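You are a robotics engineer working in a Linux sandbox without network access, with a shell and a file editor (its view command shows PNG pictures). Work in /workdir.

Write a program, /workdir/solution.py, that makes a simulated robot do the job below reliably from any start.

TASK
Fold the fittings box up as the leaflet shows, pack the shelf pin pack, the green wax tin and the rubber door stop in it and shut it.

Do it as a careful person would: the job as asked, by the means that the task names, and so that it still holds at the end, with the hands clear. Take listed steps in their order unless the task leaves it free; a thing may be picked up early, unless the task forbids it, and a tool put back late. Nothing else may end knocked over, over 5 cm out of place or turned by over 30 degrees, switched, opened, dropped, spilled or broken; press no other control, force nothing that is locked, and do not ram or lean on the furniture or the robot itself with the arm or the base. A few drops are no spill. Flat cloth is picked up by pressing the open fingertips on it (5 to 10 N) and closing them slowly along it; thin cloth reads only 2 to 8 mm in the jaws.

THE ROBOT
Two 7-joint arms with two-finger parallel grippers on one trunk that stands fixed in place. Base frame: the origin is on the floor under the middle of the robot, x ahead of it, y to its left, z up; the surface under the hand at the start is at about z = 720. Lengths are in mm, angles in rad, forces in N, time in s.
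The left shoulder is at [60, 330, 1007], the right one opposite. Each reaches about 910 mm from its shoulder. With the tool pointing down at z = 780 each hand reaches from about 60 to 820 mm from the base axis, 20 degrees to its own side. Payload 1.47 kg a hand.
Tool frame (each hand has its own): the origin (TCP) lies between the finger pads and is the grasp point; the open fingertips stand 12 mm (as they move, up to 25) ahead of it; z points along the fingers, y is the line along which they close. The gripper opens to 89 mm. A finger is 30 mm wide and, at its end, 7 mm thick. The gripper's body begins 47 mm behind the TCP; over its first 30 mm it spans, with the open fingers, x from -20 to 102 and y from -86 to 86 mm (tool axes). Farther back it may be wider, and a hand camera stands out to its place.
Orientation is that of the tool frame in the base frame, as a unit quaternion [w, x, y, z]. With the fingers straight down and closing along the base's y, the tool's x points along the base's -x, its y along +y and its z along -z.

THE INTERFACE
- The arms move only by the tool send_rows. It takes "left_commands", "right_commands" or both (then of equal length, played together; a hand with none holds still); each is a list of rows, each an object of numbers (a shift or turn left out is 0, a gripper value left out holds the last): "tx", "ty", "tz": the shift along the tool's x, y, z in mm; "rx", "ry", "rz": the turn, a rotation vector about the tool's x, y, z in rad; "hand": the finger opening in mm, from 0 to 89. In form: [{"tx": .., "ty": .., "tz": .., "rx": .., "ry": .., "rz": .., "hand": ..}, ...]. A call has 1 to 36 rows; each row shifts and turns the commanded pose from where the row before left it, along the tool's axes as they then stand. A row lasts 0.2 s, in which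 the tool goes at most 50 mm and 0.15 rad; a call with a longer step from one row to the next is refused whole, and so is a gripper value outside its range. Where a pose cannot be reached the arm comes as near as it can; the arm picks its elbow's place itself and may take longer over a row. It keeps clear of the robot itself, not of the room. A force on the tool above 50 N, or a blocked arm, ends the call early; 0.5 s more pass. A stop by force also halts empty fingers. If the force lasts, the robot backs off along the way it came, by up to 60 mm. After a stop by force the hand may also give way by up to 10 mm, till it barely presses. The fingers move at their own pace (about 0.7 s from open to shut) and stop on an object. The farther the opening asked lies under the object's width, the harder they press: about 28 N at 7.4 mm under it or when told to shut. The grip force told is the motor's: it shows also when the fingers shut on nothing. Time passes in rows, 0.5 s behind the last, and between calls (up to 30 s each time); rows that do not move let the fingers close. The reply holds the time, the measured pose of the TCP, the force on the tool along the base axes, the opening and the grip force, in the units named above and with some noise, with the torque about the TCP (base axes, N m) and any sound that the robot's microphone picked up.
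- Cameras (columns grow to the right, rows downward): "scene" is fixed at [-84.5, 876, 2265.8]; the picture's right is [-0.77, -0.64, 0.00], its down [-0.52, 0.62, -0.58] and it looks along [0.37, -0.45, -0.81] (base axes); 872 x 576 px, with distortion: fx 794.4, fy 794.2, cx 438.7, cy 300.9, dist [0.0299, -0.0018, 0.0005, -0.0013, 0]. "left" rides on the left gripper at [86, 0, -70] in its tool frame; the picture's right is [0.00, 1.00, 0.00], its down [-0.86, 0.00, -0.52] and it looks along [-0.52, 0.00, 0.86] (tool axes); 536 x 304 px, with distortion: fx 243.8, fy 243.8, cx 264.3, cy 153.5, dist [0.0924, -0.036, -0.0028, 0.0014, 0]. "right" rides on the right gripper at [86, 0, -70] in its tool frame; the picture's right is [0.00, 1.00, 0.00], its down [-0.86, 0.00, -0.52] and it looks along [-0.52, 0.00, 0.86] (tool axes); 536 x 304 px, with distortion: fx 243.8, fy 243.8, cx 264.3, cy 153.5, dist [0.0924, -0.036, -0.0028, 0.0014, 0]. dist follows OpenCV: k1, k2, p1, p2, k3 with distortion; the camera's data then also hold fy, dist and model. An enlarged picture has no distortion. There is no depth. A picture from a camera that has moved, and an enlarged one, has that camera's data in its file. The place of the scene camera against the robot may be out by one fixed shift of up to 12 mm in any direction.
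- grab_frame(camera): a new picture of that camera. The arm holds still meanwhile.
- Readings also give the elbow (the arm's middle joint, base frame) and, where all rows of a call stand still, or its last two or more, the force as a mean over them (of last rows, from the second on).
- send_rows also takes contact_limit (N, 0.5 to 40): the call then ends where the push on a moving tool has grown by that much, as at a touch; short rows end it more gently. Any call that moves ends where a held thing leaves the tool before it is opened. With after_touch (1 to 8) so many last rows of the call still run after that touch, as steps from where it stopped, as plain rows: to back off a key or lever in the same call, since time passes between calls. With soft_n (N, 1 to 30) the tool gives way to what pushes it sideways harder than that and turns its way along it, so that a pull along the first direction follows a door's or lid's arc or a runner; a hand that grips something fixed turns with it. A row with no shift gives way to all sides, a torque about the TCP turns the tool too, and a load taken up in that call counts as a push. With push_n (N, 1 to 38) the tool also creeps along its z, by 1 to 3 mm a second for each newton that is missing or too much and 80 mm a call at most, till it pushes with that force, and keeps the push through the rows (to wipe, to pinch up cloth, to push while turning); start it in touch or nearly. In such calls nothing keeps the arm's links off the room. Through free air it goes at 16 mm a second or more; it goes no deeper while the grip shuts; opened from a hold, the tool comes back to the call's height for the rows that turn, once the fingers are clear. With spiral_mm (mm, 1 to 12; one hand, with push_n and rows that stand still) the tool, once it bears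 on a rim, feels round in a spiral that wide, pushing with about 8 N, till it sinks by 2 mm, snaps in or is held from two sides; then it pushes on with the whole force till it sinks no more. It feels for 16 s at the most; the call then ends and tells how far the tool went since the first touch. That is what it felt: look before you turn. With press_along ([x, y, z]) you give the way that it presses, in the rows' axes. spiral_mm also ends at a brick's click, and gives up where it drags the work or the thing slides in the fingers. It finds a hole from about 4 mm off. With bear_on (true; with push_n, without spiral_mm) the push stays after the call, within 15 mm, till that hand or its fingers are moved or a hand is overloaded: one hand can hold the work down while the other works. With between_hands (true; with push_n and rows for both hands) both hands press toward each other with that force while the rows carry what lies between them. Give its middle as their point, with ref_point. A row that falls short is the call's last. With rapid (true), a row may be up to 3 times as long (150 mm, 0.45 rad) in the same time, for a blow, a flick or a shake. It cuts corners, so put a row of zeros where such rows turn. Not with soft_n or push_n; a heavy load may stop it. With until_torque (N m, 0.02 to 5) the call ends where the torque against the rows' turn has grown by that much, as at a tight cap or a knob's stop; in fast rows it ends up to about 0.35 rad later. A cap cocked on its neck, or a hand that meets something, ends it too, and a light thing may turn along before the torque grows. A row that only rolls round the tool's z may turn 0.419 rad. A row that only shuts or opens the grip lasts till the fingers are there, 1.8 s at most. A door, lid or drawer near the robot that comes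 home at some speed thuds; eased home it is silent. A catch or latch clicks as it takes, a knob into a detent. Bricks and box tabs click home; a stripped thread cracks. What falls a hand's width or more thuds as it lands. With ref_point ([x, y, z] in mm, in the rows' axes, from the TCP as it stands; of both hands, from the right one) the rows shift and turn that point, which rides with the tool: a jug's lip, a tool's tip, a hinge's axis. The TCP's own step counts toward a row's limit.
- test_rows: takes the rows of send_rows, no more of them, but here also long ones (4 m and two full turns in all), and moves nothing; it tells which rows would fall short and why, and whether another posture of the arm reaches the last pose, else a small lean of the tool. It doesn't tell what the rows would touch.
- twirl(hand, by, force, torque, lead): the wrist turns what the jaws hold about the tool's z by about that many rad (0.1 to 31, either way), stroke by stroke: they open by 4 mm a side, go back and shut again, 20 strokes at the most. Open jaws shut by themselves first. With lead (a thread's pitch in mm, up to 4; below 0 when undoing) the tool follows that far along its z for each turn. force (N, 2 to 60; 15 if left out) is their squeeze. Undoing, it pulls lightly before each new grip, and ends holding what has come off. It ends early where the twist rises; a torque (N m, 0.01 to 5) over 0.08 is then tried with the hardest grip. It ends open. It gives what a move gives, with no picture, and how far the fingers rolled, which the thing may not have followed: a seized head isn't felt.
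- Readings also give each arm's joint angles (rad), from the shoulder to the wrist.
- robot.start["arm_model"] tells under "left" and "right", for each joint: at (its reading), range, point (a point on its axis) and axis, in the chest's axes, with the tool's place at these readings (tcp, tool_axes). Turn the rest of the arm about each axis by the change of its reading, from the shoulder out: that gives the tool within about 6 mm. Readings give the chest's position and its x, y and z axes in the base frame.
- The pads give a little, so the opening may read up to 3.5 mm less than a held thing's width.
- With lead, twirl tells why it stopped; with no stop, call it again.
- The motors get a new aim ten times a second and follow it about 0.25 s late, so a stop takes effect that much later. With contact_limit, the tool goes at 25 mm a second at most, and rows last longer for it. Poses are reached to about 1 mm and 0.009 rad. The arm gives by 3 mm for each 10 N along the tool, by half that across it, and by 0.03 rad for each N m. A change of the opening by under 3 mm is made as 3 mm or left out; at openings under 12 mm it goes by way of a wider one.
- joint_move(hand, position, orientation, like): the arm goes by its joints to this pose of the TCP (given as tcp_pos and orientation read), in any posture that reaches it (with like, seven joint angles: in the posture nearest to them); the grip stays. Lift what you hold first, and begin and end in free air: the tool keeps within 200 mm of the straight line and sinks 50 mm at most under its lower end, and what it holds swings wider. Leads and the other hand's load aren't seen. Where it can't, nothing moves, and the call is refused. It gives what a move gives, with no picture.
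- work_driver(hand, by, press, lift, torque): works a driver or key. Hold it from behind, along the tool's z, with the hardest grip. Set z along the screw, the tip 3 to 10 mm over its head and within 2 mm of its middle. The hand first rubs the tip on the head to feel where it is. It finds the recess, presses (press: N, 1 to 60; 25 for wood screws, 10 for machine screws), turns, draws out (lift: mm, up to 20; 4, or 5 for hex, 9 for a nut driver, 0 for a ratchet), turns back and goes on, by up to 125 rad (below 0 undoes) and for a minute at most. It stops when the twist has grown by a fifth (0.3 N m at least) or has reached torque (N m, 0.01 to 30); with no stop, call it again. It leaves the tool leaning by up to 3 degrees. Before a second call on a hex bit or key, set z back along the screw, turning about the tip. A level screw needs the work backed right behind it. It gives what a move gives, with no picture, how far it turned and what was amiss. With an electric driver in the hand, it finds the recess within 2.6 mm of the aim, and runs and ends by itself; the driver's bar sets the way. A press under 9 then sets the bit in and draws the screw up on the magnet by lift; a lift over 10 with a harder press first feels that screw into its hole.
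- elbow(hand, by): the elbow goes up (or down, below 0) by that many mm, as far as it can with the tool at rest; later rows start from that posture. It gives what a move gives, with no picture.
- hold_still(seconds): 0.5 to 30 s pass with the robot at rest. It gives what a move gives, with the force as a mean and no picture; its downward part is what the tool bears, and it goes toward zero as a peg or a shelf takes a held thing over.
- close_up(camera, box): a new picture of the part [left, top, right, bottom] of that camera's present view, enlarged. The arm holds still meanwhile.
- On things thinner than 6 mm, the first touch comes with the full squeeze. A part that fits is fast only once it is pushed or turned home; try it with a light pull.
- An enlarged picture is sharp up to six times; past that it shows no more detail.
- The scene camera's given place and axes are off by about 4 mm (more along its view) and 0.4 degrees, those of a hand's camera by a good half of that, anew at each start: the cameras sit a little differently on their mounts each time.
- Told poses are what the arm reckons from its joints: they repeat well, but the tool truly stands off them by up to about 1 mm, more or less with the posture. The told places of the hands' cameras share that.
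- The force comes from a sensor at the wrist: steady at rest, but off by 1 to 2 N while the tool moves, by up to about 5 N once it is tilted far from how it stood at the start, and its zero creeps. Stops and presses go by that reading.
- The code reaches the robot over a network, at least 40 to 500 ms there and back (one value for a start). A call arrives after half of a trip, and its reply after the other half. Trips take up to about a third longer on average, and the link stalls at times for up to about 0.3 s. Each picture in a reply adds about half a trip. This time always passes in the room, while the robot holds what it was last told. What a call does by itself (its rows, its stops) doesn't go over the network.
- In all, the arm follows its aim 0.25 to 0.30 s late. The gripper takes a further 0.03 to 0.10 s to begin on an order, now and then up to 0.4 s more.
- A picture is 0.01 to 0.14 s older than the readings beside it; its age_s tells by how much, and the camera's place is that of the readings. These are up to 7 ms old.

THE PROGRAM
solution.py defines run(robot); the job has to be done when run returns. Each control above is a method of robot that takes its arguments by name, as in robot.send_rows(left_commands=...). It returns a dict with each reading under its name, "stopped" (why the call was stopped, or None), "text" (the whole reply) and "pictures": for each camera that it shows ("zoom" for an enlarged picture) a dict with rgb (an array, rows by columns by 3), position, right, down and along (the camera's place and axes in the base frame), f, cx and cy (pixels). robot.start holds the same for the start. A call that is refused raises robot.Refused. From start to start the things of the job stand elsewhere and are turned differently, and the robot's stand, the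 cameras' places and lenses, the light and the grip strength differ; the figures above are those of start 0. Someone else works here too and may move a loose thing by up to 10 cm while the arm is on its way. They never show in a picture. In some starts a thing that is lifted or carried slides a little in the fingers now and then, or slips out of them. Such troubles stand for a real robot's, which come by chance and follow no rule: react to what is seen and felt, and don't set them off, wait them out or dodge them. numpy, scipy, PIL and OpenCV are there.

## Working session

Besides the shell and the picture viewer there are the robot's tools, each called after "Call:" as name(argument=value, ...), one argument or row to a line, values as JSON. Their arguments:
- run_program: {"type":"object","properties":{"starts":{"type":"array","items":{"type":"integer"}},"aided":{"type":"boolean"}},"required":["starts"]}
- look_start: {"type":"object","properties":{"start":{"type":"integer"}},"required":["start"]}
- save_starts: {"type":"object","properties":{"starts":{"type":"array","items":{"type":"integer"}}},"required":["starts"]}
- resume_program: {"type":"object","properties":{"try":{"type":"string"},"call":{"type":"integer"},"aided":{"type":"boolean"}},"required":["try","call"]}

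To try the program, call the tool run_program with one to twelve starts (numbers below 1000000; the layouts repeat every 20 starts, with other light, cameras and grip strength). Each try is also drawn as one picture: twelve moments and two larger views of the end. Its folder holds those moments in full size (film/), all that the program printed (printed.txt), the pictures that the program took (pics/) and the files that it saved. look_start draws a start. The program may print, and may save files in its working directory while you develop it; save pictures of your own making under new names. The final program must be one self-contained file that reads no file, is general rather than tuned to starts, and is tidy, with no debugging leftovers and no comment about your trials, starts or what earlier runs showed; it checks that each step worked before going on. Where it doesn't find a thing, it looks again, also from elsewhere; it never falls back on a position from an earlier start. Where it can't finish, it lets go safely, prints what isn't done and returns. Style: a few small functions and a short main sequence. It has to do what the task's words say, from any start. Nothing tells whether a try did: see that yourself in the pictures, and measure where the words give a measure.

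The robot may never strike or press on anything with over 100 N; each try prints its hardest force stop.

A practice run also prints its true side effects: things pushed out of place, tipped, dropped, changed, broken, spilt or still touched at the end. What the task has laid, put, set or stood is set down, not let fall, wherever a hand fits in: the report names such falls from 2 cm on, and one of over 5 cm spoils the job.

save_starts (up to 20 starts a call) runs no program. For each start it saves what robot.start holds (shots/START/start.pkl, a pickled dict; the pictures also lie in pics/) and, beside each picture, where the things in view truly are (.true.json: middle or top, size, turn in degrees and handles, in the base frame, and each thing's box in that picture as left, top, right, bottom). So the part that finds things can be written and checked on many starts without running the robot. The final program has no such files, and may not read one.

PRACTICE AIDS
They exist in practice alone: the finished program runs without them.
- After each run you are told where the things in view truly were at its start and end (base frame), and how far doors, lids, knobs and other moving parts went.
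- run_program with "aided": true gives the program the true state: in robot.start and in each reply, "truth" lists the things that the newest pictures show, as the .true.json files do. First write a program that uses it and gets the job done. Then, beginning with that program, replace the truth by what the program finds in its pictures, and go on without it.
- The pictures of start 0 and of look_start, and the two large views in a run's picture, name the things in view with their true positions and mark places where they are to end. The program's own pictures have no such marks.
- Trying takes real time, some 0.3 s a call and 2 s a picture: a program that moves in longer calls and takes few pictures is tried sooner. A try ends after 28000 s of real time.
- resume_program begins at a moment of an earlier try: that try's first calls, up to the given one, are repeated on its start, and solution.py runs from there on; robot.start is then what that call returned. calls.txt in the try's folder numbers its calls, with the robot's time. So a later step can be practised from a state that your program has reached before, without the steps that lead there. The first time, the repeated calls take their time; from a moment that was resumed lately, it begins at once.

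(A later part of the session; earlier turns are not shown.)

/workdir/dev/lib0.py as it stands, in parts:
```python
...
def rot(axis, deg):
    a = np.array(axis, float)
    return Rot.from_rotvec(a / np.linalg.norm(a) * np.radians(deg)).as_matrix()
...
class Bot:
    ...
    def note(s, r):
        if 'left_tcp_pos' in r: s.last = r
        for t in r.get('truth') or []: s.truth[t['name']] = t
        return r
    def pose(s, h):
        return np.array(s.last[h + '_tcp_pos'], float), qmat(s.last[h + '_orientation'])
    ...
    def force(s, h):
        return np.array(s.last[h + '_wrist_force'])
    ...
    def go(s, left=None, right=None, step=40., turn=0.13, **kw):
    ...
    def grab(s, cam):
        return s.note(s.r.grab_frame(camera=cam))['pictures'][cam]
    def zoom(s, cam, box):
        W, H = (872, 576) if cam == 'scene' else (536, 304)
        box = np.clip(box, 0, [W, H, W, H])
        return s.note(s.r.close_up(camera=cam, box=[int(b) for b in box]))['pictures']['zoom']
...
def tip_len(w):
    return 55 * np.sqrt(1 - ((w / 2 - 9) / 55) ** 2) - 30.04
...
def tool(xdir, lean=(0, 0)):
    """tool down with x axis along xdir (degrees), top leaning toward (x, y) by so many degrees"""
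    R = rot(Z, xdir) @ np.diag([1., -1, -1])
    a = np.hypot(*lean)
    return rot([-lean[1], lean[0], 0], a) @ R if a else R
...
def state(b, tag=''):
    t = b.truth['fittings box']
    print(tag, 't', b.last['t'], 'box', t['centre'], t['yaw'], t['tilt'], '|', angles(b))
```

Call:
run_program(
  starts=[1],
  aided=true,
)

```text
start 1: the program ran to its end; ended at 32 s after 27 calls; force stops 0; side effects: fb box is still touched; picture: runs/006_start1/film.png
truly, at the start (base frame, mm): fittings box middle [538.0, -135.0, 722.0], turned -157.0 degrees; shelf pin pack middle [634.0, 244.0, 733.0], turned 9.0 degrees; fittings box inside top [539.0, -136.0, 723.0], turned -157.0 degrees; green wax tin middle [458.0, 93.0, 732.0], turned -17.0 degrees; rubber door stop middle [559.0, 119.0, 735.0], turned -4.0 degrees; fittings box right side middle [424.0, -184.0, 722.0], turned to -0.0 degrees (shut 90.0, open 0.0); fittings box inner wall middle [478.0, 3.0, 722.0], turned to 0.0 degrees (shut 90.0, open 0.0); watch cushion middle [433.0, 370.0, 737.0], turned -90.0 degrees; fittings box right front ear middle [384.0, -91.0, 722.0], turned to -0.0 degrees (shut 90.0, open 0.0); fittings box right back ear middle [464.0, -275.0, 722.0], turned to 0.0 degrees (shut 90.0, open 0.0); watch cushion middle [513.0, 370.0, 737.0], turned -90.0 degrees; fittings box wall top middle [488.0, -20.0, 722.0], turned to 0.0 degrees (shut 90.0, open 0.0); fittings box front wall middle [498.0, -44.0, 722.0], turned to -0.0 degrees (shut 90.0, open 0.0); fittings box back wall middle [577.0, -226.0, 722.0], turned to -0.1 degrees (shut 90.0, open 0.0); watch cushion middle [593.0, 370.0, 737.0], turned -90.0 degrees; fittings box left front ear middle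 [611.0, 8.0, 722.0], turned to -0.0 degrees (shut 90.0, open 0.0)
truly, at the end (base frame, mm): fittings box middle [540.0, -135.0, 721.0], turned -156.0 degrees; shelf pin pack middle [634.0, 244.0, 733.0], turned 9.0 degrees; fittings box inside top [541.0, -137.0, 723.0], turned -156.0 degrees; green wax tin middle [458.0, 93.0, 732.0], turned -17.0 degrees; fittings box front wall middle [500.0, -44.0, 722.0], turned to 0.0 degrees (shut 90.0, open 0.0); fittings box right side middle [427.0, -186.0, 722.0], turned to 0.0 degrees (shut 90.0, open 0.0); fittings box wall top middle [489.0, -21.0, 722.0], turned to -0.0 degrees (shut 90.0, open 0.0); fittings box inner wall middle [479.0, 3.0, 722.0], turned to -0.0 degrees (shut 90.0, open 0.0); fittings box right back ear middle [467.0, -276.0, 722.0], turned to 0.0 degrees (shut 90.0, open 0.0); fittings box left side middle [653.0, -84.0, 722.0], turned to 0.0 degrees (shut 90.0, open 0.0); fittings box left front ear middle [612.0, 8.0, 722.0], turned to 0.0 degrees (shut 90.0, open 0.0); fittings box right front ear middle [385.0, -93.0, 722.0], turned to 0.0 degrees (shut 90.0, open 0.0); fittings box back wall middle [580.0, -226.0, 721.0], turned to -0.0 degrees (shut 90.0, open 0.0); fittings box left back ear middle [693.0, -175.0, 722.0], turned to 0.0 degrees (shut 90.0, open 0.0); fittings box right lid wing middle [516.0, -361.0, 722.0], turned to 0.0 degrees (shut 90.0, open 0.0); fittings box lid middle [619.0, -312.0, 721.0], turned to 0.0 degrees (shut 90.0, open 0.0)
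truly, parts that move: fittings box right side turns from 90 (shut) to 0 (open) degrees: -0 at the start, -0 to -0 on the way, 0 at the end; fittings box inner wall turns from 90 (shut) to 0 (open) degrees: 0 at the start, 0 to 0 on the way, -0 at the end; fittings box right front ear turns from 90 (shut) to 0 (open) degrees: -0 at the start, -0 to -0 on the way, 0 at the end; fittings box right back ear turns from 90 (shut) to 0 (open) degrees: 0 at the start, 0 to 0 on the way, 0 at the end; fittings box wall top turns from 90 (shut) to 0 (open) degrees: 0 at the start, 0 to 0 on the way, -0 at the end; fittings box front wall turns from 90 (shut) to 0 (open) degrees: -0 at the start, -0 to -0 on the way, 0 at the end; fittings box back wall turns from 90 (shut) to 0 (open) degrees: -0.1 at the start, -0.1 to -0 on the way, -0 at the end; fittings box left front ear turns from 90 (shut) to 0 (open) degrees: -0 at the start, -0 to -0 on the way, 0 at the end
.393, 0.913, -0.104]
left_wrist_force: [0.0, 0.0, 0.0]
left_moment: [-0.01, 0.01, 0.0]
left_opening: 0.0
left_grasp_force: 22.4
left_joint angles: [0.108, 0.867, 0.695, 1.693, -0.546, 0.649, -2.958]
left_elbow: [303.9, 269.9, 1166.0]
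right_tcp_pos: [390.0, -220.6, 742.9]
right_orientation: [-0.003, -0.204, 0.979, 0.0]
right_wrist_force: [-0.1, 0.0, 1.0]
right_moment: [-0.01, 0.0, 0.0]
right_opening: 0.0
right_grasp_force: 18.8
right_joint angles: [2.213, -0.372, -2.03, 2.634, -0.801, 0.471, -2.653]
right_elbow: [175.0, -404.0, 1271.1]
right joints allow a turn about the tool's z of: [6.109, -0.698]
chest position: [-0.1, -0.2, 1006.9]
chest axes: [[1.0, 0.0, 0.0], [0.0, 1.0, 0.0], [0.0, 0.0, 1.0]]
stopped in row 9 (right hand): the force on the tool changed by as much as was asked; the commanded pose now lies on the row's line, as far along as the tool got
[170.1  20.   -1.3]
STOP stopped in row 7 (left hand): the force on the tool changed by as much as was asked; the commanded pose now lies on the row's line, as far along as the tool got
[  0.2 -40.    5.8] [-0.1  0.5  0.9]
[ -0.1 -39.7   5.4] [ 0.8 -2.2  6.3]
[170.5  20.    0.9] [-0.1  0.2  0. ]
165 [165.6  20.    1. ] [-0.1  0.2  0.2] [ 0.7 -1.9  5.7]
 t 12.5 box [538.0, -135.0, 721.0] -157.0 0 | 
164 [164.1  19.7   0.8] [-0.1  0.1  0. ] [ 0.6 -2.   5.6]
 t 13.4 box [538.0, -135.0, 721.0] -157.0 0 | 
163 [163.6  20.3   1. ] [-0.1 -0.1 -0.2] [ 0.8 -2.1  5.7]
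 t 14.3 box [538.0, -135.0, 721.0] -157.0 0 | 
162 [162.8  20.    0.6] [1.5 0.2 0. ] [ 0.4 -1.5  5.5]
 t 15.2 box [539.0, -135.0, 722.0] -156.0 0 | 
161.5 [162.4  20.1   0.8] [1.8 0.3 0.1] [ 0.2 -1.2  5.2]
 t 16.1 box [539.0, -135.0, 722.0] -156.0 0 | 
161 [161.6  19.8   0.8] [2.  0.1 0.2] [-0.3 -1.   5.2]
 t 17.0 box [540.0, -135.0, 722.0] -156.0 0 | 
5 [160.7  20.2   5. ] [ 0.   0.1 -0.1] [-0.5 -0.6  4.9]
 t 18.1 box [540.0, -135.0, 721.0] -156.0 0 | 
10 [160.9  20.2   8.9] [-0.1  0.  -0.1] [-0.2 -0.5  4.9]
 t 19.2 box [540.0, -135.0, 721.0] -156.0 0 | 
20 [158.8  20.8  16.8] [-0.  -0.1  0. ] [-0.3 -0.7  5.1]
 t 20.5 box [540.0, -135.0, 721.0] -156.0 0 | 
30 [155.6  19.6  23.8] [0. 0. 0.] [-0.5 -0.3  4.8]
 t 21.8 box [540.0, -135.0, 721.0] -156.0 0 | 
40 [150.7  20.1  31.2] [-0.  -0.1  0.3] [-0.5 -0.6  4.7]
 t 23.1 box [540.0, -135.0, 721.0] -156.0 0 | 
50 [145.4  20.2  36.2] [-0.1  0.   0.1] [-0.6 -0.5  5. ]
 t 24.4 box [540.0, -135.0, 721.0] -156.0 0 | 
 t 26.0 box [540.0, -135.0, 721.0] -156.0 0 | 
 t 31.7 box [540.0, -135.0, 721.0] -156.0 0 |
```

```bash
cd /workdir; cat runs/006_start1/printed.txt
```

```text
 l t 4.0 [521.8 -93.1 758.8] err [-0.2 -0.6  0.2] 0.2 F [-0.3  0.2  0. ] M [-0.05, -0.03, 0.01] open 0.0
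 r t 4.0 [ 390.2 -221.   759. ] err [ 0.3 -0.4 -0.2] 0.4 F [0.3 0.  0. ] M [0.01, 0.03, 0.0] open 0.0
STOP stopped in row 9 (right hand): the force on the tool changed by as much as was asked; the commanded pose now lies on the row's line, as far along as the tool got
t: 7.5
left_tcp_pos: [521.9, -92.3, 758.7]
left_orientation: [0.047, 0.393, 0.913, -0.104]
left_wrist_force: [0.0, 0.0, 0.0]
left_moment: [-0.01, 0.01, 0.0]
left_opening: 0.0
left_grasp_force: 22.4
left_joint angles: [0.108, 0.867, 0.695, 1.693, -0.546, 0.649, -2.958]
left_elbow: [303.9, 269.9, 1166.0]
right_tcp_pos: [390.0, -220.6, 742.9]
right_orientation: [-0.003, -0.204, 0.979, 0.0]
right_wrist_force: [-0.1, 0.0, 1.0]
right_moment: [-0.01, 0.0, 0.0]
right_opening: 0.0
right_grasp_force: 18.8
right_joint angles: [2.213, -0.372, -2.03, 2.634, -0.801, 0.471, -2.653]
right_elbow: [175.0, -404.0, 1271.1]
right joints allow a turn about the tool's z of: [6.109, -0.698]
chest position: [-0.1, -0.2, 1006.9]
chest axes: [[1.0, 0.0, 0.0], [0.0, 1.0, 0.0], [0.0, 0.0, 1.0]]
stopped in row 9 (right hand): the force on the tool changed by as much as was asked; the commanded pose now lies on the row's line, as far along as the tool got
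[170.1  20.   -1.3]
STOP stopped in row 7 (left hand): the force on the tool changed by as much as was asked; the commanded pose now lies on the row's line, as far along as the tool got
[  0.2 -40.    5.8] [-0.1  0.5  0.9]
[ -0.1 -39.7   5.4] [ 0.8 -2.2  6.3]
[170.5  20.    0.9] [-0.1  0.2  0. ]
165 [165.6  20.    1. ] [-0.1  0.2  0.2] [ 0.7 -1.9  5.7]
 t 12.5 box [538.0, -135.0, 721.0] -157.0 0 | 
164 [164.1  19.7   0.8] [-0.1  0.1  0. ] [ 0.6 -2.   5.6]
 t 13.4 box [538.0, -135.0, 721.0] -157.0 0 | 
163 [163.6  20.3   1. ] [-0.1 -0.1 -0.2] [ 0.8 -2.1  5.7]
 t 14.3 box [538.0, -135.0, 721.0] -157.0 0 | 
162 [162.8  20.    0.6] [1.5 0.2 0. ] [ 0.4 -1.5  5.5]
 t 15.2 box [539.0, -135.0, 722.0] -156.0 0 | 
161.5 [162.4  20.1   0.8] [1.8 0.3 0.1] [ 0.2 -1.2  5.2]
 t 16.1 box [539.0, -135.0, 722.0] -156.0 0 | 
161 [161.6  19.8   0.8] [2.  0.1 0.2] [-0.3 -1.   5.2]
 t 17.0 box [540.0, -135.0, 722.0] -156.0 0 | 
5 [160.7  20.2   5. ] [ 0.   0.1 -0.1] [-0.5 -0.6  4.9]
 t 18.1 box [540.0, -135.0, 721.0] -156.0 0 | 
10 [160.9  20.2   8.9] [-0.1  0.  -0.1] [-0.2 -0.5  4.9]
 t 19.2 box [540.0, -135.0, 721.0] -156.0 0 | 
20 [158.8  20.8  16.8] [-0.  -0.1  0. ] [-0.3 -0.7  5.1]
 t 20.5 box [540.0, -135.0, 721.0] -156.0 0 | 
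30 [155.6  19.6  23.8] [0. 0. 0.] [-0.5 -0.3  4.8]
 t 21.8 box [540.0, -135.0, 721.0] -156.0 0 | 
40 [150.7  20.1  31.2] [-0.  -0.1  0.3] [-0.5 -0.6  4.7]
 t 23.1 box [540.0, -135.0, 721.0] -156.0 0 | 
50 [145.4  20.2  36.2] [-0.1  0.   0.1] [-0.6 -0.5  5. ]
 t 24.4 box [540.0, -135.0, 721.0] -156.0 0 | 
 t 26.0 box [540.0, -135.0, 721.0] -156.0 0 | 
 t 31.7 box [540.0, -135.0, 721.0] -156.0 0 | 
```

```bash
cd /workdir; cat > dev/e3.py <<'EOF'
def run(robot):
    b = Bot(robot)
    O, B = np.array([538, -134.7, 720]), rot(Z, -156.6)
    def at(p, R, w=0): 
        return (O + B @ np.array(p, float) - (B @ R)[:, 2] * tip_len(w), B @ R, w)
    def F(h): return B.T @ b.force(h)
    def P(h):
        p, R = b.pose(h)
        return B.T @ (p + R[:, 2] * tip_len(0) - O)
    RL, RR = tool(-70, (-5, -12)), tool(0, (0, 0))
    b.go(left=[at([0, -20, 100], RL)], right=[at([170, 0, 100], RR)])
    b.go(left=[at([0, -20, 15], RL)], right=[at([170, 0, 15], RR)])
    b.zoom('scene', [270, 290, 660, 560])
    r = b.go(left=[at([0, -20, -3], RL)], contact_limit=3, step=2)
    z = P('left')[2]
    b.go(left=[at([0, -20, z - 9], RL)], step=2)
    print(P('left'), F('left'))
    for pen in (2, 3.5, 5):
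        b.go(right=[at([170, 0, 10], RR), at([170, 0, 0], RR)])
        b.go(right=[at([160, 0, 0], RR)], contact_limit=1.5, step=1)
        x = P('right')[0]
        print('touch', P('right'), F('right'))
        b.go(right=[at([x - pen, 0, 0], RR)], step=1)
        print('press', P('right'), F('right'), F('left')); state(b)
        for a in [1, 2, 3, 5, 10, 20, 30]:
            c, s = np.cos(np.radians(a)), np.sin(np.radians(a))
            b.go(right=[at([x - pen - 45.5 * (1 - c), 0, 45.5 * s], RR)], step=3)
            print(a, P('right'), F('right'), F('left'), end=' '); state(b)
        b.zoom('scene', [270, 290, 660, 560])
        if b.truth['fittings box right side']['now'] > 10: break
    b.grab('right'); b.grab('left')
    b.go(right=[at([170, 0, 30], RR)])
    state(b)
    b.note(robot.hold_still(seconds=5)); state(b)
EOF
cat dev/lib0.py dev/e3.py > solution.py
```

```text
(no output)
```

Call:
run_program(
  starts=[1],
  aided=true,
)

```text
start 1: the program ran to its end; ended at 54 s after 42 calls; force stops 0; side effects: fb box is still touched; picture: runs/007_start1/film.png
truly, at the start (base frame, mm): fittings box middle [538.0, -135.0, 722.0], turned -157.0 degrees; shelf pin pack middle [634.0, 244.0, 733.0], turned 9.0 degrees; fittings box inside top [539.0, -136.0, 723.0], turned -157.0 degrees; green wax tin middle [458.0, 93.0, 732.0], turned -17.0 degrees; rubber door stop middle [559.0, 119.0, 735.0], turned -4.0 degrees; fittings box right side middle [424.0, -184.0, 722.0], turned to -0.0 degrees (shut 90.0, open 0.0); fittings box inner wall middle [478.0, 3.0, 722.0], turned to 0.0 degrees (shut 90.0, open 0.0); watch cushion middle [433.0, 370.0, 737.0], turned -90.0 degrees; fittings box right front ear middle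 [384.0, -91.0, 722.0], turned to -0.0 degrees (shut 90.0, open 0.0); fittings box right back ear middle [464.0, -275.0, 722.0], turned to 0.0 degrees (shut 90.0, open 0.0); watch cushion middle [513.0, 370.0, 737.0], turned -90.0 degrees; fittings box wall top middle [488.0, -20.0, 722.0], turned to 0.0 degrees (shut 90.0, open 0.0); fittings box front wall middle [498.0, -44.0, 722.0], turned to -0.0 degrees (shut 90.0, open 0.0); fittings box back wall middle [577.0, -226.0, 722.0], turned to -0.1 degrees (shut 90.0, open 0.0); watch cushion middle [593.0, 370.0, 737.0], turned -90.0 degrees; fittings box left front ear middle [611.0, 8.0, 722.0], turned to -0.0 degrees (shut 90.0, open 0.0)
truly, at the end (base frame, mm): fittings box middle [546.0, -132.0, 721.0], turned -157.0 degrees; fittings box inside top [547.0, -134.0, 723.0], turned -157.0 degrees; fittings box right side middle [432.0, -182.0, 722.0], turned to 0.1 degrees (shut 90.0, open 0.0); fittings box front wall middle [507.0, -41.0, 722.0], turned to 0.0 degrees (shut 90.0, open 0.0); fittings box wall top middle [497.0, -18.0, 722.0], turned to -0.0 degrees (shut 90.0, open 0.0); fittings box right back ear middle [472.0, -272.0, 722.0], turned to 0.0 degrees (shut 90.0, open 0.0); fittings box back wall middle [586.0, -224.0, 721.0], turned to -0.0 degrees (shut 90.0, open 0.0); fittings box right front ear middle [392.0, -88.0, 722.0], turned to 0.0 degrees (shut 90.0, open 0.0); fittings box inner wall middle [486.0, 6.0, 722.0], turned to -0.0 degrees (shut 90.0, open 0.0); fittings box left side middle [660.0, -83.0, 722.0], turned to 0.0 degrees (shut 90.0, open 0.0); fittings box left front ear middle [620.0, 10.0, 722.0], turned to 0.0 degrees (shut 90.0, open 0.0); fittings box left back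 ear middle [699.0, -174.0, 722.0], turned to 0.0 degrees (shut 90.0, open 0.0); fittings box right lid wing middle [519.0, -358.0, 722.0], turned to 0.0 degrees (shut 90.0, open 0.0); fittings box lid middle [623.0, -310.0, 721.0], turned to 0.0 degrees (shut 90.0, open 0.0); fittings box left lid wing middle [729.0, -267.0, 722.0], turned to 0.0 degrees (shut 90.0, open 0.0); fittings box lid flap middle [658.0, -392.0, 721.0], turned to 0.0 degrees (shut 90.0, open 0.0)
truly, parts that move: fittings box right side turns from 90 (shut) to 0 (open) degrees: -0 at the start, -0 to 0.6 on the way, 0.1 at the end; fittings box inner wall turns from 90 (shut) to 0 (open) degrees: 0 at the start, 0 to 0 on the way, -0 at the end; fittings box right front ear turns from 90 (shut) to 0 (open) degrees: -0 at the start, -0 to -0 on the way, 0 at the end; fittings box right back ear turns from 90 (shut) to 0 (open) degrees: 0 at the start, 0 to 0 on the way, 0 at the end; fittings box wall top turns from 90 (shut) to 0 (open) degrees: 0 at the start, 0 to 0 on the way, -0 at the end; fittings box front wall turns from 90 (shut) to 0 (open) degrees: -0 at the start, -0 to -0 on the way, 0 at the end; fittings box back wall turns from 90 (shut) to 0 (open) degrees: -0.1 at the start, -0.1 to -0 on the way, -0 at the end; fittings box left front ear turns from 90 (shut) to 0 (open) degrees: -0 at the start, -0 to -0 on the way, 0 at the end
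15.9 box [540.0, -134.0, 721.0] -156.0 0 | right_side=0.6
5 [161.2   0.6   3.8] [-0.1  0.1  0.2] [-0.4 -0.1  2. ]  t 16.8 box [540.0, -134.0, 721.0] -156.0 0 | right_side=0.6
10 [159.9  -0.1   7.6] [0. 0. 0.] [-0.3 -0.2  1.9]  t 17.9 box [540.0, -134.0, 721.0] -156.0 0 | right_side=0.6
20 [158.2   0.9  15.1] [ 0.1  0.1 -0.1] [-0.5 -0.1  1.7]  t 19.1 box [540.0, -134.0, 721.0] -156.0 0 | right_side=0.6
30 [155.3   1.   22.4] [-0.1  0.1 -0.1] [-0.3  0.1  1.8]  t 20.4 box [540.0, -134.0, 721.0] -156.0 0 | right_side=0.6
STOP stopped in row 10 (right hand): the force on the tool changed by as much as was asked; the commanded pose now lies on the row's line, as far along as the tool got
touch [161.    0.5  -0.4] [ 0.1 -0.2  0. ]
press [158.6   0.1   0.2] [1.  0.2 0.3] [-0.5 -0.3  0.9]
 t 26.2 box [543.0, -133.0, 721.0] -156.0 0 | 
1 [158.4  -0.2   1. ] [-0.1  0.1  0. ] [-0.2 -0.2  0.6]  t 27.1 box [543.0, -133.0, 722.0] -156.0 0 | 
2 [158.2  -0.1   2. ] [0. 0. 0.] [-0.1 -0.1  0.4]  t 28.0 box [543.0, -133.0, 722.0] -156.0 0 | 
3 [158.2  -0.1   2. ] [-0.2  0.1  0. ] [ 0.1 -0.2  0.5]  t 28.9 box [543.0, -133.0, 722.0] -156.0 0 | 
5 [157.7  -0.3   4.2] [0.  0.1 0.1] [-0.1  0.2  0.2]  t 29.8 box [543.0, -133.0, 722.0] -156.0 0 | 
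10 [156.9   0.3   8.2] [0. 0. 0.] [0.  0.1 0.4]  t 30.9 box [543.0, -133.0, 721.0] -156.0 0 | 
20 [155.2   0.2  15.5] [-0.1  0.1  0. ] [-0.  -0.1  0.6]  t 32.2 box [543.0, -133.0, 721.0] -156.0 0 | 
30 [151.5  -0.4  23.2] [-0.  -0.1  0. ] [-0.1  0.4  0.3]  t 33.5 box [543.0, -133.0, 721.0] -156.0 0 | 
touch [160.2   0.    0.4] [-0.1 -0.1 -0.1]
press [155.5   0.1   0.1] [1.2 0.  0.1] [-0.5 -0.1  1.1]
 t 39.2 box [546.0, -132.0, 721.0] -157.0 0 | 
1 [155.3   0.1   1.2] [ 0.1 -0.  -0.1] [-0.3 -0.1  0.7]  t 40.1 box [546.0, -132.0, 722.0] -157.0 0 | 
2 [155.4   0.1   2.1] [ 0.1 -0.   0. ] [ 0.1 -0.1  0.5]  t 41.0 box [546.0, -132.0, 722.0] -157.0 0 | 
3 [155.5  -0.2   3.3] [ 0.1  0.2 -0.1] [0.  0.  0.3]  t 41.9 box [546.0, -132.0, 722.0] -157.0 0 | 
5 [155.4   0.    4.6] [ 0.1 -0.   0.1] [ 0.3 -0.3  0.6]  t 42.8 box [546.0, -132.0, 722.0] -157.0 0 | 
10 [155.4  -0.2   8.2] [-0.  -0.1 -0.1] [ 0.1 -0.2  0.5]  t 43.9 box [546.0, -132.0, 722.0] -157.0 0 | 
20 [151.5  -0.2  16.3] [ 0.1 -0.2  0.1] [-0.1  0.2  0.4]  t 45.1 box [546.0, -132.0, 722.0] -157.0 0 | 
30 [149.2  -0.1  23.4] [0.  0.  0.1] [0.  0.1 0.5]  t 46.5 box [546.0, -132.0, 722.0] -157.0 0 | 
 t 48.1 box [546.0, -132.0, 722.0] -157.0 0 | 
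 t 53.8 box [546.0, -132.0, 721.0] -157.0 0 |
```

```bash
cd /workdir; cat runs/007_start1/printed.txt
```

```text
STOP stopped in row 7 (left hand): the force on the tool changed by as much as was asked; the commanded pose now lies on the row's line, as far along as the tool got
[  0.1 -19.1   5.3] [ 1.7 -4.7 14.2]
STOP stopped in row 10 (right hand): the force on the tool changed by as much as was asked; the commanded pose now lies on the row's line, as far along as the tool got
touch [163.1  -0.4   0.4] [0.2 0.  0.1]
press [161.7   0.2  -0. ] [ 1.3  0.1 -0.2] [-1.1  0.   1.5]
 t 13.2 box [540.0, -134.0, 722.0] -156.0 0 | 
1 [161.7   0.2  -0. ] [ 1.4 -0.4 -0.2] [-1.   0.1  1.6]  t 14.1 box [540.0, -134.0, 722.0] -156.0 0 | 
2 [161.4   0.9   1. ] [ 1.8 -0.   0. ] [-0.7 -0.2  3. ]  t 15.0 box [540.0, -134.0, 721.0] -156.0 0 | right_side=0.6
3 [160.7   1.    2.4] [-0.1 -0.1 -0.1] [-0.8  0.2  1.8]  t 15.9 box [540.0, -134.0, 721.0] -156.0 0 | right_side=0.6
5 [161.2   0.6   3.8] [-0.1  0.1  0.2] [-0.4 -0.1  2. ]  t 16.8 box [540.0, -134.0, 721.0] -156.0 0 | right_side=0.6
10 [159.9  -0.1   7.6] [0. 0. 0.] [-0.3 -0.2  1.9]  t 17.9 box [540.0, -134.0, 721.0] -156.0 0 | right_side=0.6
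20 [158.2   0.9  15.1] [ 0.1  0.1 -0.1] [-0.5 -0.1  1.7]  t 19.1 box [540.0, -134.0, 721.0] -156.0 0 | right_side=0.6
30 [155.3   1.   22.4] [-0.1  0.1 -0.1] [-0.3  0.1  1.8]  t 20.4 box [540.0, -134.0, 721.0] -156.0 0 | right_side=0.6
STOP stopped in row 10 (right hand): the force on the tool changed by as much as was asked; the commanded pose now lies on the row's line, as far along as the tool got
touch [161.    0.5  -0.4] [ 0.1 -0.2  0. ]
press [158.6   0.1   0.2] [1.  0.2 0.3] [-0.5 -0.3  0.9]
 t 26.2 box [543.0, -133.0, 721.0] -156.0 0 | 
1 [158.4  -0.2   1. ] [-0.1  0.1  0. ] [-0.2 -0.2  0.6]  t 27.1 box [543.0, -133.0, 722.0] -156.0 0 | 
2 [158.2  -0.1   2. ] [0. 0. 0.] [-0.1 -0.1  0.4]  t 28.0 box [543.0, -133.0, 722.0] -156.0 0 | 
3 [158.2  -0.1   2. ] [-0.2  0.1  0. ] [ 0.1 -0.2  0.5]  t 28.9 box [543.0, -133.0, 722.0] -156.0 0 | 
5 [157.7  -0.3   4.2] [0.  0.1 0.1] [-0.1  0.2  0.2]  t 29.8 box [543.0, -133.0, 722.0] -156.0 0 | 
10 [156.9   0.3   8.2] [0. 0. 0.] [0.  0.1 0.4]  t 30.9 box [543.0, -133.0, 721.0] -156.0 0 | 
20 [155.2   0.2  15.5] [-0.1  0.1  0. ] [-0.  -0.1  0.6]  t 32.2 box [543.0, -133.0, 721.0] -156.0 0 | 
30 [151.5  -0.4  23.2] [-0.  -0.1  0. ] [-0.1  0.4  0.3]  t 33.5 box [543.0, -133.0, 721.0] -156.0 0 | 
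touch [160.2   0.    0.4] [-0.1 -0.1 -0.1]
press [155.5   0.1   0.1] [1.2 0.  0.1] [-0.5 -0.1  1.1]
 t 39.2 box [546.0, -132.0, 721.0] -157.0 0 | 
1 [155.3   0.1   1.2] [ 0.1 -0.  -0.1] [-0.3 -0.1  0.7]  t 40.1 box [546.0, -132.0, 722.0] -157.0 0 | 
2 [155.4   0.1   2.1] [ 0.1 -0.   0. ] [ 0.1 -0.1  0.5]  t 41.0 box [546.0, -132.0, 722.0] -157.0 0 | 
3 [155.5  -0.2   3.3] [ 0.1  0.2 -0.1] [0.  0.  0.3]  t 41.9 box [546.0, -132.0, 722.0] -157.0 0 | 
5 [155.4   0.    4.6] [ 0.1 -0.   0.1] [ 0.3 -0.3  0.6]  t 42.8 box [546.0, -132.0, 722.0] -157.0 0 | 
10 [155.4  -0.2   8.2] [-0.  -0.1 -0.1] [ 0.1 -0.2  0.5]  t 43.9 box [546.0, -132.0, 722.0] -157.0 0 | 
20 [151.5  -0.2  16.3] [ 0.1 -0.2  0.1] [-0.1  0.2  0.4]  t 45.1 box [546.0, -132.0, 722.0] -157.0 0 | 
30 [149.2  -0.1  23.4] [0.  0.  0.1] [0.  0.1 0.5]  t 46.5 box [546.0, -132.0, 722.0] -157.0 0 | 
 t 48.1 box [546.0, -132.0, 722.0] -157.0 0 | 
 t 53.8 box [546.0, -132.0, 721.0] -157.0 0 | 
```

```bash
cd /workdir; python3 - <<'EOF'
s=open('dev/e3.py').read()
s=s.replace("b.go(left=[at([0, -20, z - 9], RL)], step=2)","r = b.go(left=[(None, None)] * 5, push_n=20, bear_on=True); print(r['text'])")
s=s.replace("tool(-70, (-5, -12))","tool(-70, (0, 0))")
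open('dev/e3.py','w').write(s)
EOF
cat dev/lib0.py dev/e3.py > solution.py
```

```text
(no output)
```

Call:
run_program(
  starts=[1],
  aided=true,
)

```text
start 1: the program ran to its end; ended at 56 s after 42 calls; force stops 0; side effects: fb box is still touched; picture: runs/008_start1/film.png
truly, at the start (base frame, mm): fittings box middle [538.0, -135.0, 722.0], turned -157.0 degrees; shelf pin pack middle [634.0, 244.0, 733.0], turned 9.0 degrees; fittings box inside top [539.0, -136.0, 723.0], turned -157.0 degrees; green wax tin middle [458.0, 93.0, 732.0], turned -17.0 degrees; rubber door stop middle [559.0, 119.0, 735.0], turned -4.0 degrees; fittings box right side middle [424.0, -184.0, 722.0], turned to -0.0 degrees (shut 90.0, open 0.0); fittings box inner wall middle [478.0, 3.0, 722.0], turned to 0.0 degrees (shut 90.0, open 0.0); watch cushion middle [433.0, 370.0, 737.0], turned -90.0 degrees; fittings box right front ear middle [384.0, -91.0, 722.0], turned to -0.0 degrees (shut 90.0, open 0.0); fittings box right back ear middle [464.0, -275.0, 722.0], turned to 0.0 degrees (shut 90.0, open 0.0); watch cushion middle [513.0, 370.0, 737.0], turned -90.0 degrees; fittings box wall top middle [488.0, -20.0, 722.0], turned to 0.0 degrees (shut 90.0, open 0.0); fittings box front wall middle [498.0, -44.0, 722.0], turned to -0.0 degrees (shut 90.0, open 0.0); fittings box back wall middle [577.0, -226.0, 722.0], turned to -0.1 degrees (shut 90.0, open 0.0); watch cushion middle [593.0, 370.0, 737.0], turned -90.0 degrees; fittings box left front ear middle [611.0, 8.0, 722.0], turned to -0.0 degrees (shut 90.0, open 0.0)
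truly, at the end (base frame, mm): fittings box middle [542.0, -137.0, 721.0], turned -156.0 degrees; fittings box inside top [543.0, -139.0, 723.0], turned -156.0 degrees; rubber door stop middle [559.0, 119.0, 735.0], turned -4.0 degrees; fittings box right side middle [428.0, -187.0, 722.0], turned to 0.4 degrees (shut 90.0, open 0.0); fittings box front wall middle [502.0, -46.0, 722.0], turned to 0.0 degrees (shut 90.0, open 0.0); fittings box wall top middle [492.0, -22.0, 722.0], turned to -0.0 degrees (shut 90.0, open 0.0); fittings box back wall middle [581.0, -228.0, 721.0], turned to 0.0 degrees (shut 90.0, open 0.0); fittings box right back ear middle [468.0, -277.0, 722.0], turned to 0.0 degrees (shut 90.0, open 0.0); fittings box right front ear middle [388.0, -93.0, 722.0], turned to 0.0 degrees (shut 90.0, open 0.0); fittings box left side middle [656.0, -88.0, 722.0], turned to 0.0 degrees (shut 90.0, open 0.0); fittings box inner wall middle [482.0, 1.0, 722.0], turned to -0.0 degrees (shut 90.0, open 0.0); fittings box left front ear middle [615.0, 6.0, 722.0], turned to 0.0 degrees (shut 90.0, open 0.0); fittings box left back ear middle [695.0, -178.0, 722.0], turned to 0.0 degrees (shut 90.0, open 0.0); fittings box right lid wing middle [516.0, -363.0, 722.0], turned to 0.0 degrees (shut 90.0, open 0.0); fittings box lid middle [619.0, -314.0, 721.0], turned to -0.0 degrees (shut 90.0, open 0.0); fittings box left lid wing middle [725.0, -272.0, 722.0], turned to 0.0 degrees (shut 90.0, open 0.0)
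truly, parts that move: fittings box right side turns from 90 (shut) to 0 (open) degrees: -0 at the start, -0 to 4.2 on the way, 0.4 at the end; fittings box inner wall turns from 90 (shut) to 0 (open) degrees: 0 at the start, 0 to 0 on the way, -0 at the end; fittings box right front ear turns from 90 (shut) to 0 (open) degrees: -0 at the start, -0 to -0 on the way, 0 at the end; fittings box right back ear turns from 90 (shut) to 0 (open) degrees: 0 at the start, 0 to 0 on the way, 0 at the end; fittings box wall top turns from 90 (shut) to 0 (open) degrees: 0 at the start, 0 to 0 on the way, -0 at the end; fittings box front wall turns from 90 (shut) to 0 (open) degrees: -0 at the start, -0 to -0 on the way, 0 at the end; fittings box back wall turns from 90 (shut) to 0 (open) degrees: -0.1 at the start, -0.1 to -0 on the way, 0 at the end; fittings box left front ear turns from 90 (shut) to 0 (open) degrees: -0 at the start, -0 to -0 on the way, 0 at the end
.9] [-0.  -0.1  0. ] [ 1.8 -4.9 19. ]  t 19.5 box [541.0, -137.0, 721.0] -157.0 0 | right_side=1.3
30 [154.5  -0.3  22.7] [0. 0. 0.] [ 1.7 -5.1 18.9]  t 20.8 box [541.0, -137.0, 721.0] -157.0 0 | right_side=1.3
STOP stopped in row 10 (right hand): the force on the tool changed by as much as was asked; the commanded pose now lies on the row's line, as far along as the tool got
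touch [161.9  -0.3   0.1] [0.4 0.1 0. ]
press [161.6   0.3  -0.7] [ 5.8 -0.7  2.5] [ 1.4 -4.2 18.5]
 t 26.5 box [541.0, -137.0, 721.0] -157.0 0 | 
1 [161.4   0.6  -0.7] [ 4.8 -0.7  0.3] [ 1.8 -4.5 20. ]  t 27.4 box [541.0, -137.0, 721.0] -156.0 0 | 
2 [161.5   0.6   0.5] [ 3.8  0.7 -0.6] [ 1.7 -4.1 20. ]  t 28.2 box [541.0, -137.0, 721.0] -156.0 0 | right_side=1.4
3 [161.6   0.5   1.4] [ 3.7  0.9 -0.9] [ 1.7 -4.1 19.9]  t 29.1 box [541.0, -137.0, 721.0] -156.0 0 | right_side=2.7
5 [161.3   0.6   2.6] [ 3.6  0.4 -1.3] [ 1.8 -4.2 20.1]  t 30.0 box [541.0, -137.0, 721.0] -156.0 0 | right_side=4.2
10 [157.2   0.5   8.2] [0. 0. 0.] [ 1.8 -4.2 20. ]  t 31.1 box [541.0, -137.0, 721.0] -156.0 0 | right_side=0.7
20 [155.6   0.9  15.9] [-0.  -0.1  0.3] [ 1.8 -4.2 19.9]  t 32.4 box [541.0, -137.0, 721.0] -156.0 0 | right_side=0.7
30 [152.4   0.3  23.3] [ 0.3 -0.   0. ] [ 1.7 -4.  20. ]  t 33.7 box [541.0, -137.0, 721.0] -156.0 0 | right_side=0.7
STOP stopped in row 10 (right hand): the force on the tool changed by as much as was asked; the commanded pose now lies on the row's line, as far along as the tool got
touch [161.7   0.    0.4] [ 0.1 -0.   0. ]
press [161.4   0.6  -0.6] [7.5 0.5 3.3] [ 1.5 -3.5 19.5]
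 t 39.9 box [541.0, -137.0, 721.0] -156.0 0 | 
1 [161.3   0.7  -0.5] [7.  0.7 1.3] [ 1.4 -3.6 19.5]  t 40.8 box [541.0, -137.0, 721.0] -156.0 0 | 
2 [161.4   0.8  -0. ] [ 6.3  0.7 -0.5] [ 1.4 -3.3 19.5]  t 41.7 box [542.0, -137.0, 721.0] -156.0 0 | right_side=0.8
3 [161.3   0.6   0.8] [ 6.2  1.  -0.7] [ 1.2 -3.5 19.5]  t 42.6 box [542.0, -137.0, 721.0] -156.0 0 | right_side=1.5
5 [161.    0.6   2.2] [ 6.2  1.2 -1. ] [ 1.2 -3.3 19.4]  t 43.5 box [542.0, -137.0, 721.0] -156.0 0 | right_side=3.4
10 [156.4   0.5   7.7] [-0.  -0.1  0. ] [ 1.  -3.4 19.4]  t 45.3 box [542.0, -137.0, 721.0] -156.0 0 | 
20 [153.7   0.5  15. ] [-0.2  0.1 -0.1] [ 1.  -3.  19.2]  t 46.6 box [542.0, -137.0, 721.0] -156.0 0 | 
30 [151.5   0.7  22.2] [-0.  -0.1  0. ] [ 1.1 -3.3 19.6]  t 47.9 box [542.0, -137.0, 721.0] -156.0 0 | 
 t 50.4 box [542.0, -137.0, 721.0] -156.0 0 | 
 t 56.0 box [542.0, -137.0, 721.0] -156.0 0 |
```

```bash
cd /workdir; cat runs/008_start1/printed.txt
```

```text
STOP stopped in row 8 (left hand): the force on the tool changed by as much as was asked; the commanded pose now lies on the row's line, as far along as the tool got
t: 8.3
left_tcp_pos: [531.5, -118.4, 746.7]
left_orientation: [0.003, 0.396, 0.918, 0.0]
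left_wrist_force: [-6.0, 6.0, 20.3]
left_mean force: [-4.7, 4.64, 15.89]
left_still pressing with: 20
left_moment: [0.21, 0.19, -0.02]
left_opening: 0.0
left_grasp_force: 22.2
left_joint angles: [0.552, 0.915, 0.293, 1.365, -0.298, 0.901, -3.035]
left_elbow: [275.9, 179.0, 1146.1]
right_tcp_pos: [381.4, -201.9, 759.2]
right_orientation: [0.0, -0.202, 0.979, 0.002]
right_wrist_force: [-0.1, -0.1, 0.1]
right_mean force: [-0.07, -0.07, 0.02]
right_moment: [0.01, -0.02, 0.0]
right_opening: 0.0
right_grasp_force: 19.3
right_joint angles: [2.135, -0.312, -1.873, 2.66, -0.675, 0.482, -2.683]
right_elbow: [158.1, -392.1, 1280.9]
left joints allow a turn about the tool's z of: [0.175, -6.283]
chest position: [-0.5, -0.0, 1006.9]
chest axes: [[1.0, 0.0, 0.0005], [0.0, 1.0, -0.0002], [-0.0005, 0.0002, 1.0]]
[ -0.6 -17.4   2.5] [ 3.1 -7.9 20.3]
STOP stopped in row 10 (right hand): the force on the tool changed by as much as was asked; the commanded pose now lies on the row's line, as far along as the tool got
touch [162.5  -0.7  -0. ] [ 0.1 -0.   0. ]
press [162.1  -0.   -0.3] [ 2.8 -0.1  0.3] [ 2.  -5.3 19.1]
 t 13.5 box [541.0, -137.0, 721.0] -157.0 0 | 
1 [162.1  -0.1   0.6] [ 2.7  0.6 -0.2] [ 1.9 -5.4 19. ]  t 14.4 box [541.0, -137.0, 721.0] -157.0 0 | right_side=0.8
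2 [162.1  -0.2   0.9] [ 2.6  0.4 -0.3] [ 1.9 -5.3 19. ]  t 15.3 box [541.0, -137.0, 721.0] -157.0 0 | right_side=1.5
3 [162.   -0.3   1.8] [ 2.9  0.2 -0.2] [ 1.9 -5.3 19.1]  t 16.2 box [541.0, -137.0, 721.0] -157.0 0 | right_side=1.6
5 [160.2  -0.2   4.2] [0.2 0.1 0.2] [ 1.9 -5.2 19. ]  t 17.1 box [541.0, -137.0, 721.0] -157.0 0 | right_side=1.3
10 [159.9   0.    8.1] [ 0.  -0.2  0.1] [ 1.6 -5.1 18.9]  t 18.2 box [541.0, -137.0, 721.0] -157.0 0 | right_side=1.3
20 [157.4   0.2  15.9] [-0.  -0.1  0. ] [ 1.8 -4.9 19. ]  t 19.5 box [541.0, -137.0, 721.0] -157.0 0 | right_side=1.3
30 [154.5  -0.3  22.7] [0. 0. 0.] [ 1.7 -5.1 18.9]  t 20.8 box [541.0, -137.0, 721.0] -157.0 0 | right_side=1.3
STOP stopped in row 10 (right hand): the force on the tool changed by as much as was asked; the commanded pose now lies on the row's line, as far along as the tool got
touch [161.9  -0.3   0.1] [0.4 0.1 0. ]
press [161.6   0.3  -0.7] [ 5.8 -0.7  2.5] [ 1.4 -4.2 18.5]
 t 26.5 box [541.0, -137.0, 721.0] -157.0 0 | 
1 [161.4   0.6  -0.7] [ 4.8 -0.7  0.3] [ 1.8 -4.5 20. ]  t 27.4 box [541.0, -137.0, 721.0] -156.0 0 | 
2 [161.5   0.6   0.5] [ 3.8  0.7 -0.6] [ 1.7 -4.1 20. ]  t 28.2 box [541.0, -137.0, 721.0] -156.0 0 | right_side=1.4
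3 [161.6   0.5   1.4] [ 3.7  0.9 -0.9] [ 1.7 -4.1 19.9]  t 29.1 box [541.0, -137.0, 721.0] -156.0 0 | right_side=2.7
5 [161.3   0.6   2.6] [ 3.6  0.4 -1.3] [ 1.8 -4.2 20.1]  t 30.0 box [541.0, -137.0, 721.0] -156.0 0 | right_side=4.2
10 [157.2   0.5   8.2] [0. 0. 0.] [ 1.8 -4.2 20. ]  t 31.1 box [541.0, -137.0, 721.0] -156.0 0 | right_side=0.7
20 [155.6   0.9  15.9] [-0.  -0.1  0.3] [ 1.8 -4.2 19.9]  t 32.4 box [541.0, -137.0, 721.0] -156.0 0 | right_side=0.7
30 [152.4   0.3  23.3] [ 0.3 -0.   0. ] [ 1.7 -4.  20. ]  t 33.7 box [541.0, -137.0, 721.0] -156.0 0 | right_side=0.7
STOP stopped in row 10 (right hand): the force on the tool changed by as much as was asked; the commanded pose now lies on the row's line, as far along as the tool got
touch [161.7   0.    0.4] [ 0.1 -0.   0. ]
press [161.4   0.6  -0.6] [7.5 0.5 3.3] [ 1.5 -3.5 19.5]
 t 39.9 box [541.0, -137.0, 721.0] -156.0 0 | 
1 [161.3   0.7  -0.5] [7.  0.7 1.3] [ 1.4 -3.6 19.5]  t 40.8 box [541.0, -137.0, 721.0] -156.0 0 | 
2 [161.4   0.8  -0. ] [ 6.3  0.7 -0.5] [ 1.4 -3.3 19.5]  t 41.7 box [542.0, -137.0, 721.0] -156.0 0 | right_side=0.8
3 [161.3   0.6   0.8] [ 6.2  1.  -0.7] [ 1.2 -3.5 19.5]  t 42.6 box [542.0, -137.0, 721.0] -156.0 0 | right_side=1.5
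5 [161.    0.6   2.2] [ 6.2  1.2 -1. ] [ 1.2 -3.3 19.4]  t 43.5 box [542.0, -137.0, 721.0] -156.0 0 | right_side=3.4
10 [156.4   0.5   7.7] [-0.  -0.1  0. ] [ 1.  -3.4 19.4]  t 45.3 box [542.0, -137.0, 721.0] -156.0 0 | 
20 [153.7   0.5  15. ] [-0.2  0.1 -0.1] [ 1.  -3.  19.2]  t 46.6 box [542.0, -137.0, 721.0] -156.0 0 | 
30 [151.5   0.7  22.2] [-0.  -0.1  0. ] [ 1.1 -3.3 19.6]  t 47.9 box [542.0, -137.0, 721.0] -156.0 0 | 
 t 50.4 box [542.0, -137.0, 721.0] -156.0 0 | 
 t 56.0 box [542.0, -137.0, 721.0] -156.0 0 | 
```

```bash
cd /workdir; cat > dev/e3.py <<'EOF'
def run(robot):
    b = Bot(robot)
    O, B = np.array([538, -134.7, 720]), rot(Z, -156.6)
    def at(p, R, w=0, off=(0, 0, 0)): 
        return (O + B @ np.array(p, float) - (B @ R) @ (np.array(off) + [0, 0, tip_len(w)]), B @ R, w)
    def F(h): return B.T @ b.force(h)
    def P(h, w=0, off=(0, 0, 0)):
        p, R = b.pose(h)
        return B.T @ (p + R @ (np.array(off) + [0, 0, tip_len(w)]) - O)
    RL = tool(-70, (0, 0))
    b.go(left=[at([-20, -20, 100], RL)], right=[at([170, 0, 100], tool(90))])
    b.go(left=[at([-20, -20, 15], RL)])
    b.zoom('scene', [270, 290, 660, 560])
    r = b.go(left=[at([-20, -20, -3], RL)], contact_limit=3, step=2)
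    r = b.go(left=[(None, None)] * 5, push_n=25, bear_on=True)
    print(P('left'), F('left'))
    for RR, w, off in [(tool(90), 0, (0, -7, 0)), (tool(90, (6, 0)), 45, (0, 22.5, 0))]:
      for pen in (2.5, 5):
        b.go(right=[at([155, 0, 40], RR, w, off)])
        b.go(right=[at([155, 0, 10], RR, w, off), at([155, 0, 0], RR, w, off)])
        print('down', P('right', w, off), F('right'))
        b.go(right=[at([140, 0, 0], RR, w, off)], contact_limit=1.5, step=1)
        x = P('right', w, off)[0]
        print('touch', P('right', w, off), F('right'))
        b.go(right=[at([x - pen, 0, 0], RR, w, off)], step=1)
        print('press', P('right', w, off), F('right'), F('left')); state(b)
        for a in [3, 6, 9, 12, 16, 20, 30]:
            c, s = np.cos(np.radians(a)), np.sin(np.radians(a))
            b.go(right=[at([x - pen - 45.5 * (1 - c), 0, 45.5 * s], RR, w, off)], step=1.5)
            print(a, P('right', w, off), F('right'), F('left'), end=' '); state(b)
        b.zoom('scene', [270, 290, 660, 560])
        if b.truth['fittings box right side']['now'] > 10: break
      if b.truth['fittings box right side']['now'] > 10: break
    b.go(right=[at([170, 0, 30], RR, w, off)])
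    state(b)
    b.note(robot.hold_still(seconds=5)); state(b)
EOF
cat dev/lib0.py dev/e3.py > solution.py
```

```text
(no output)
```

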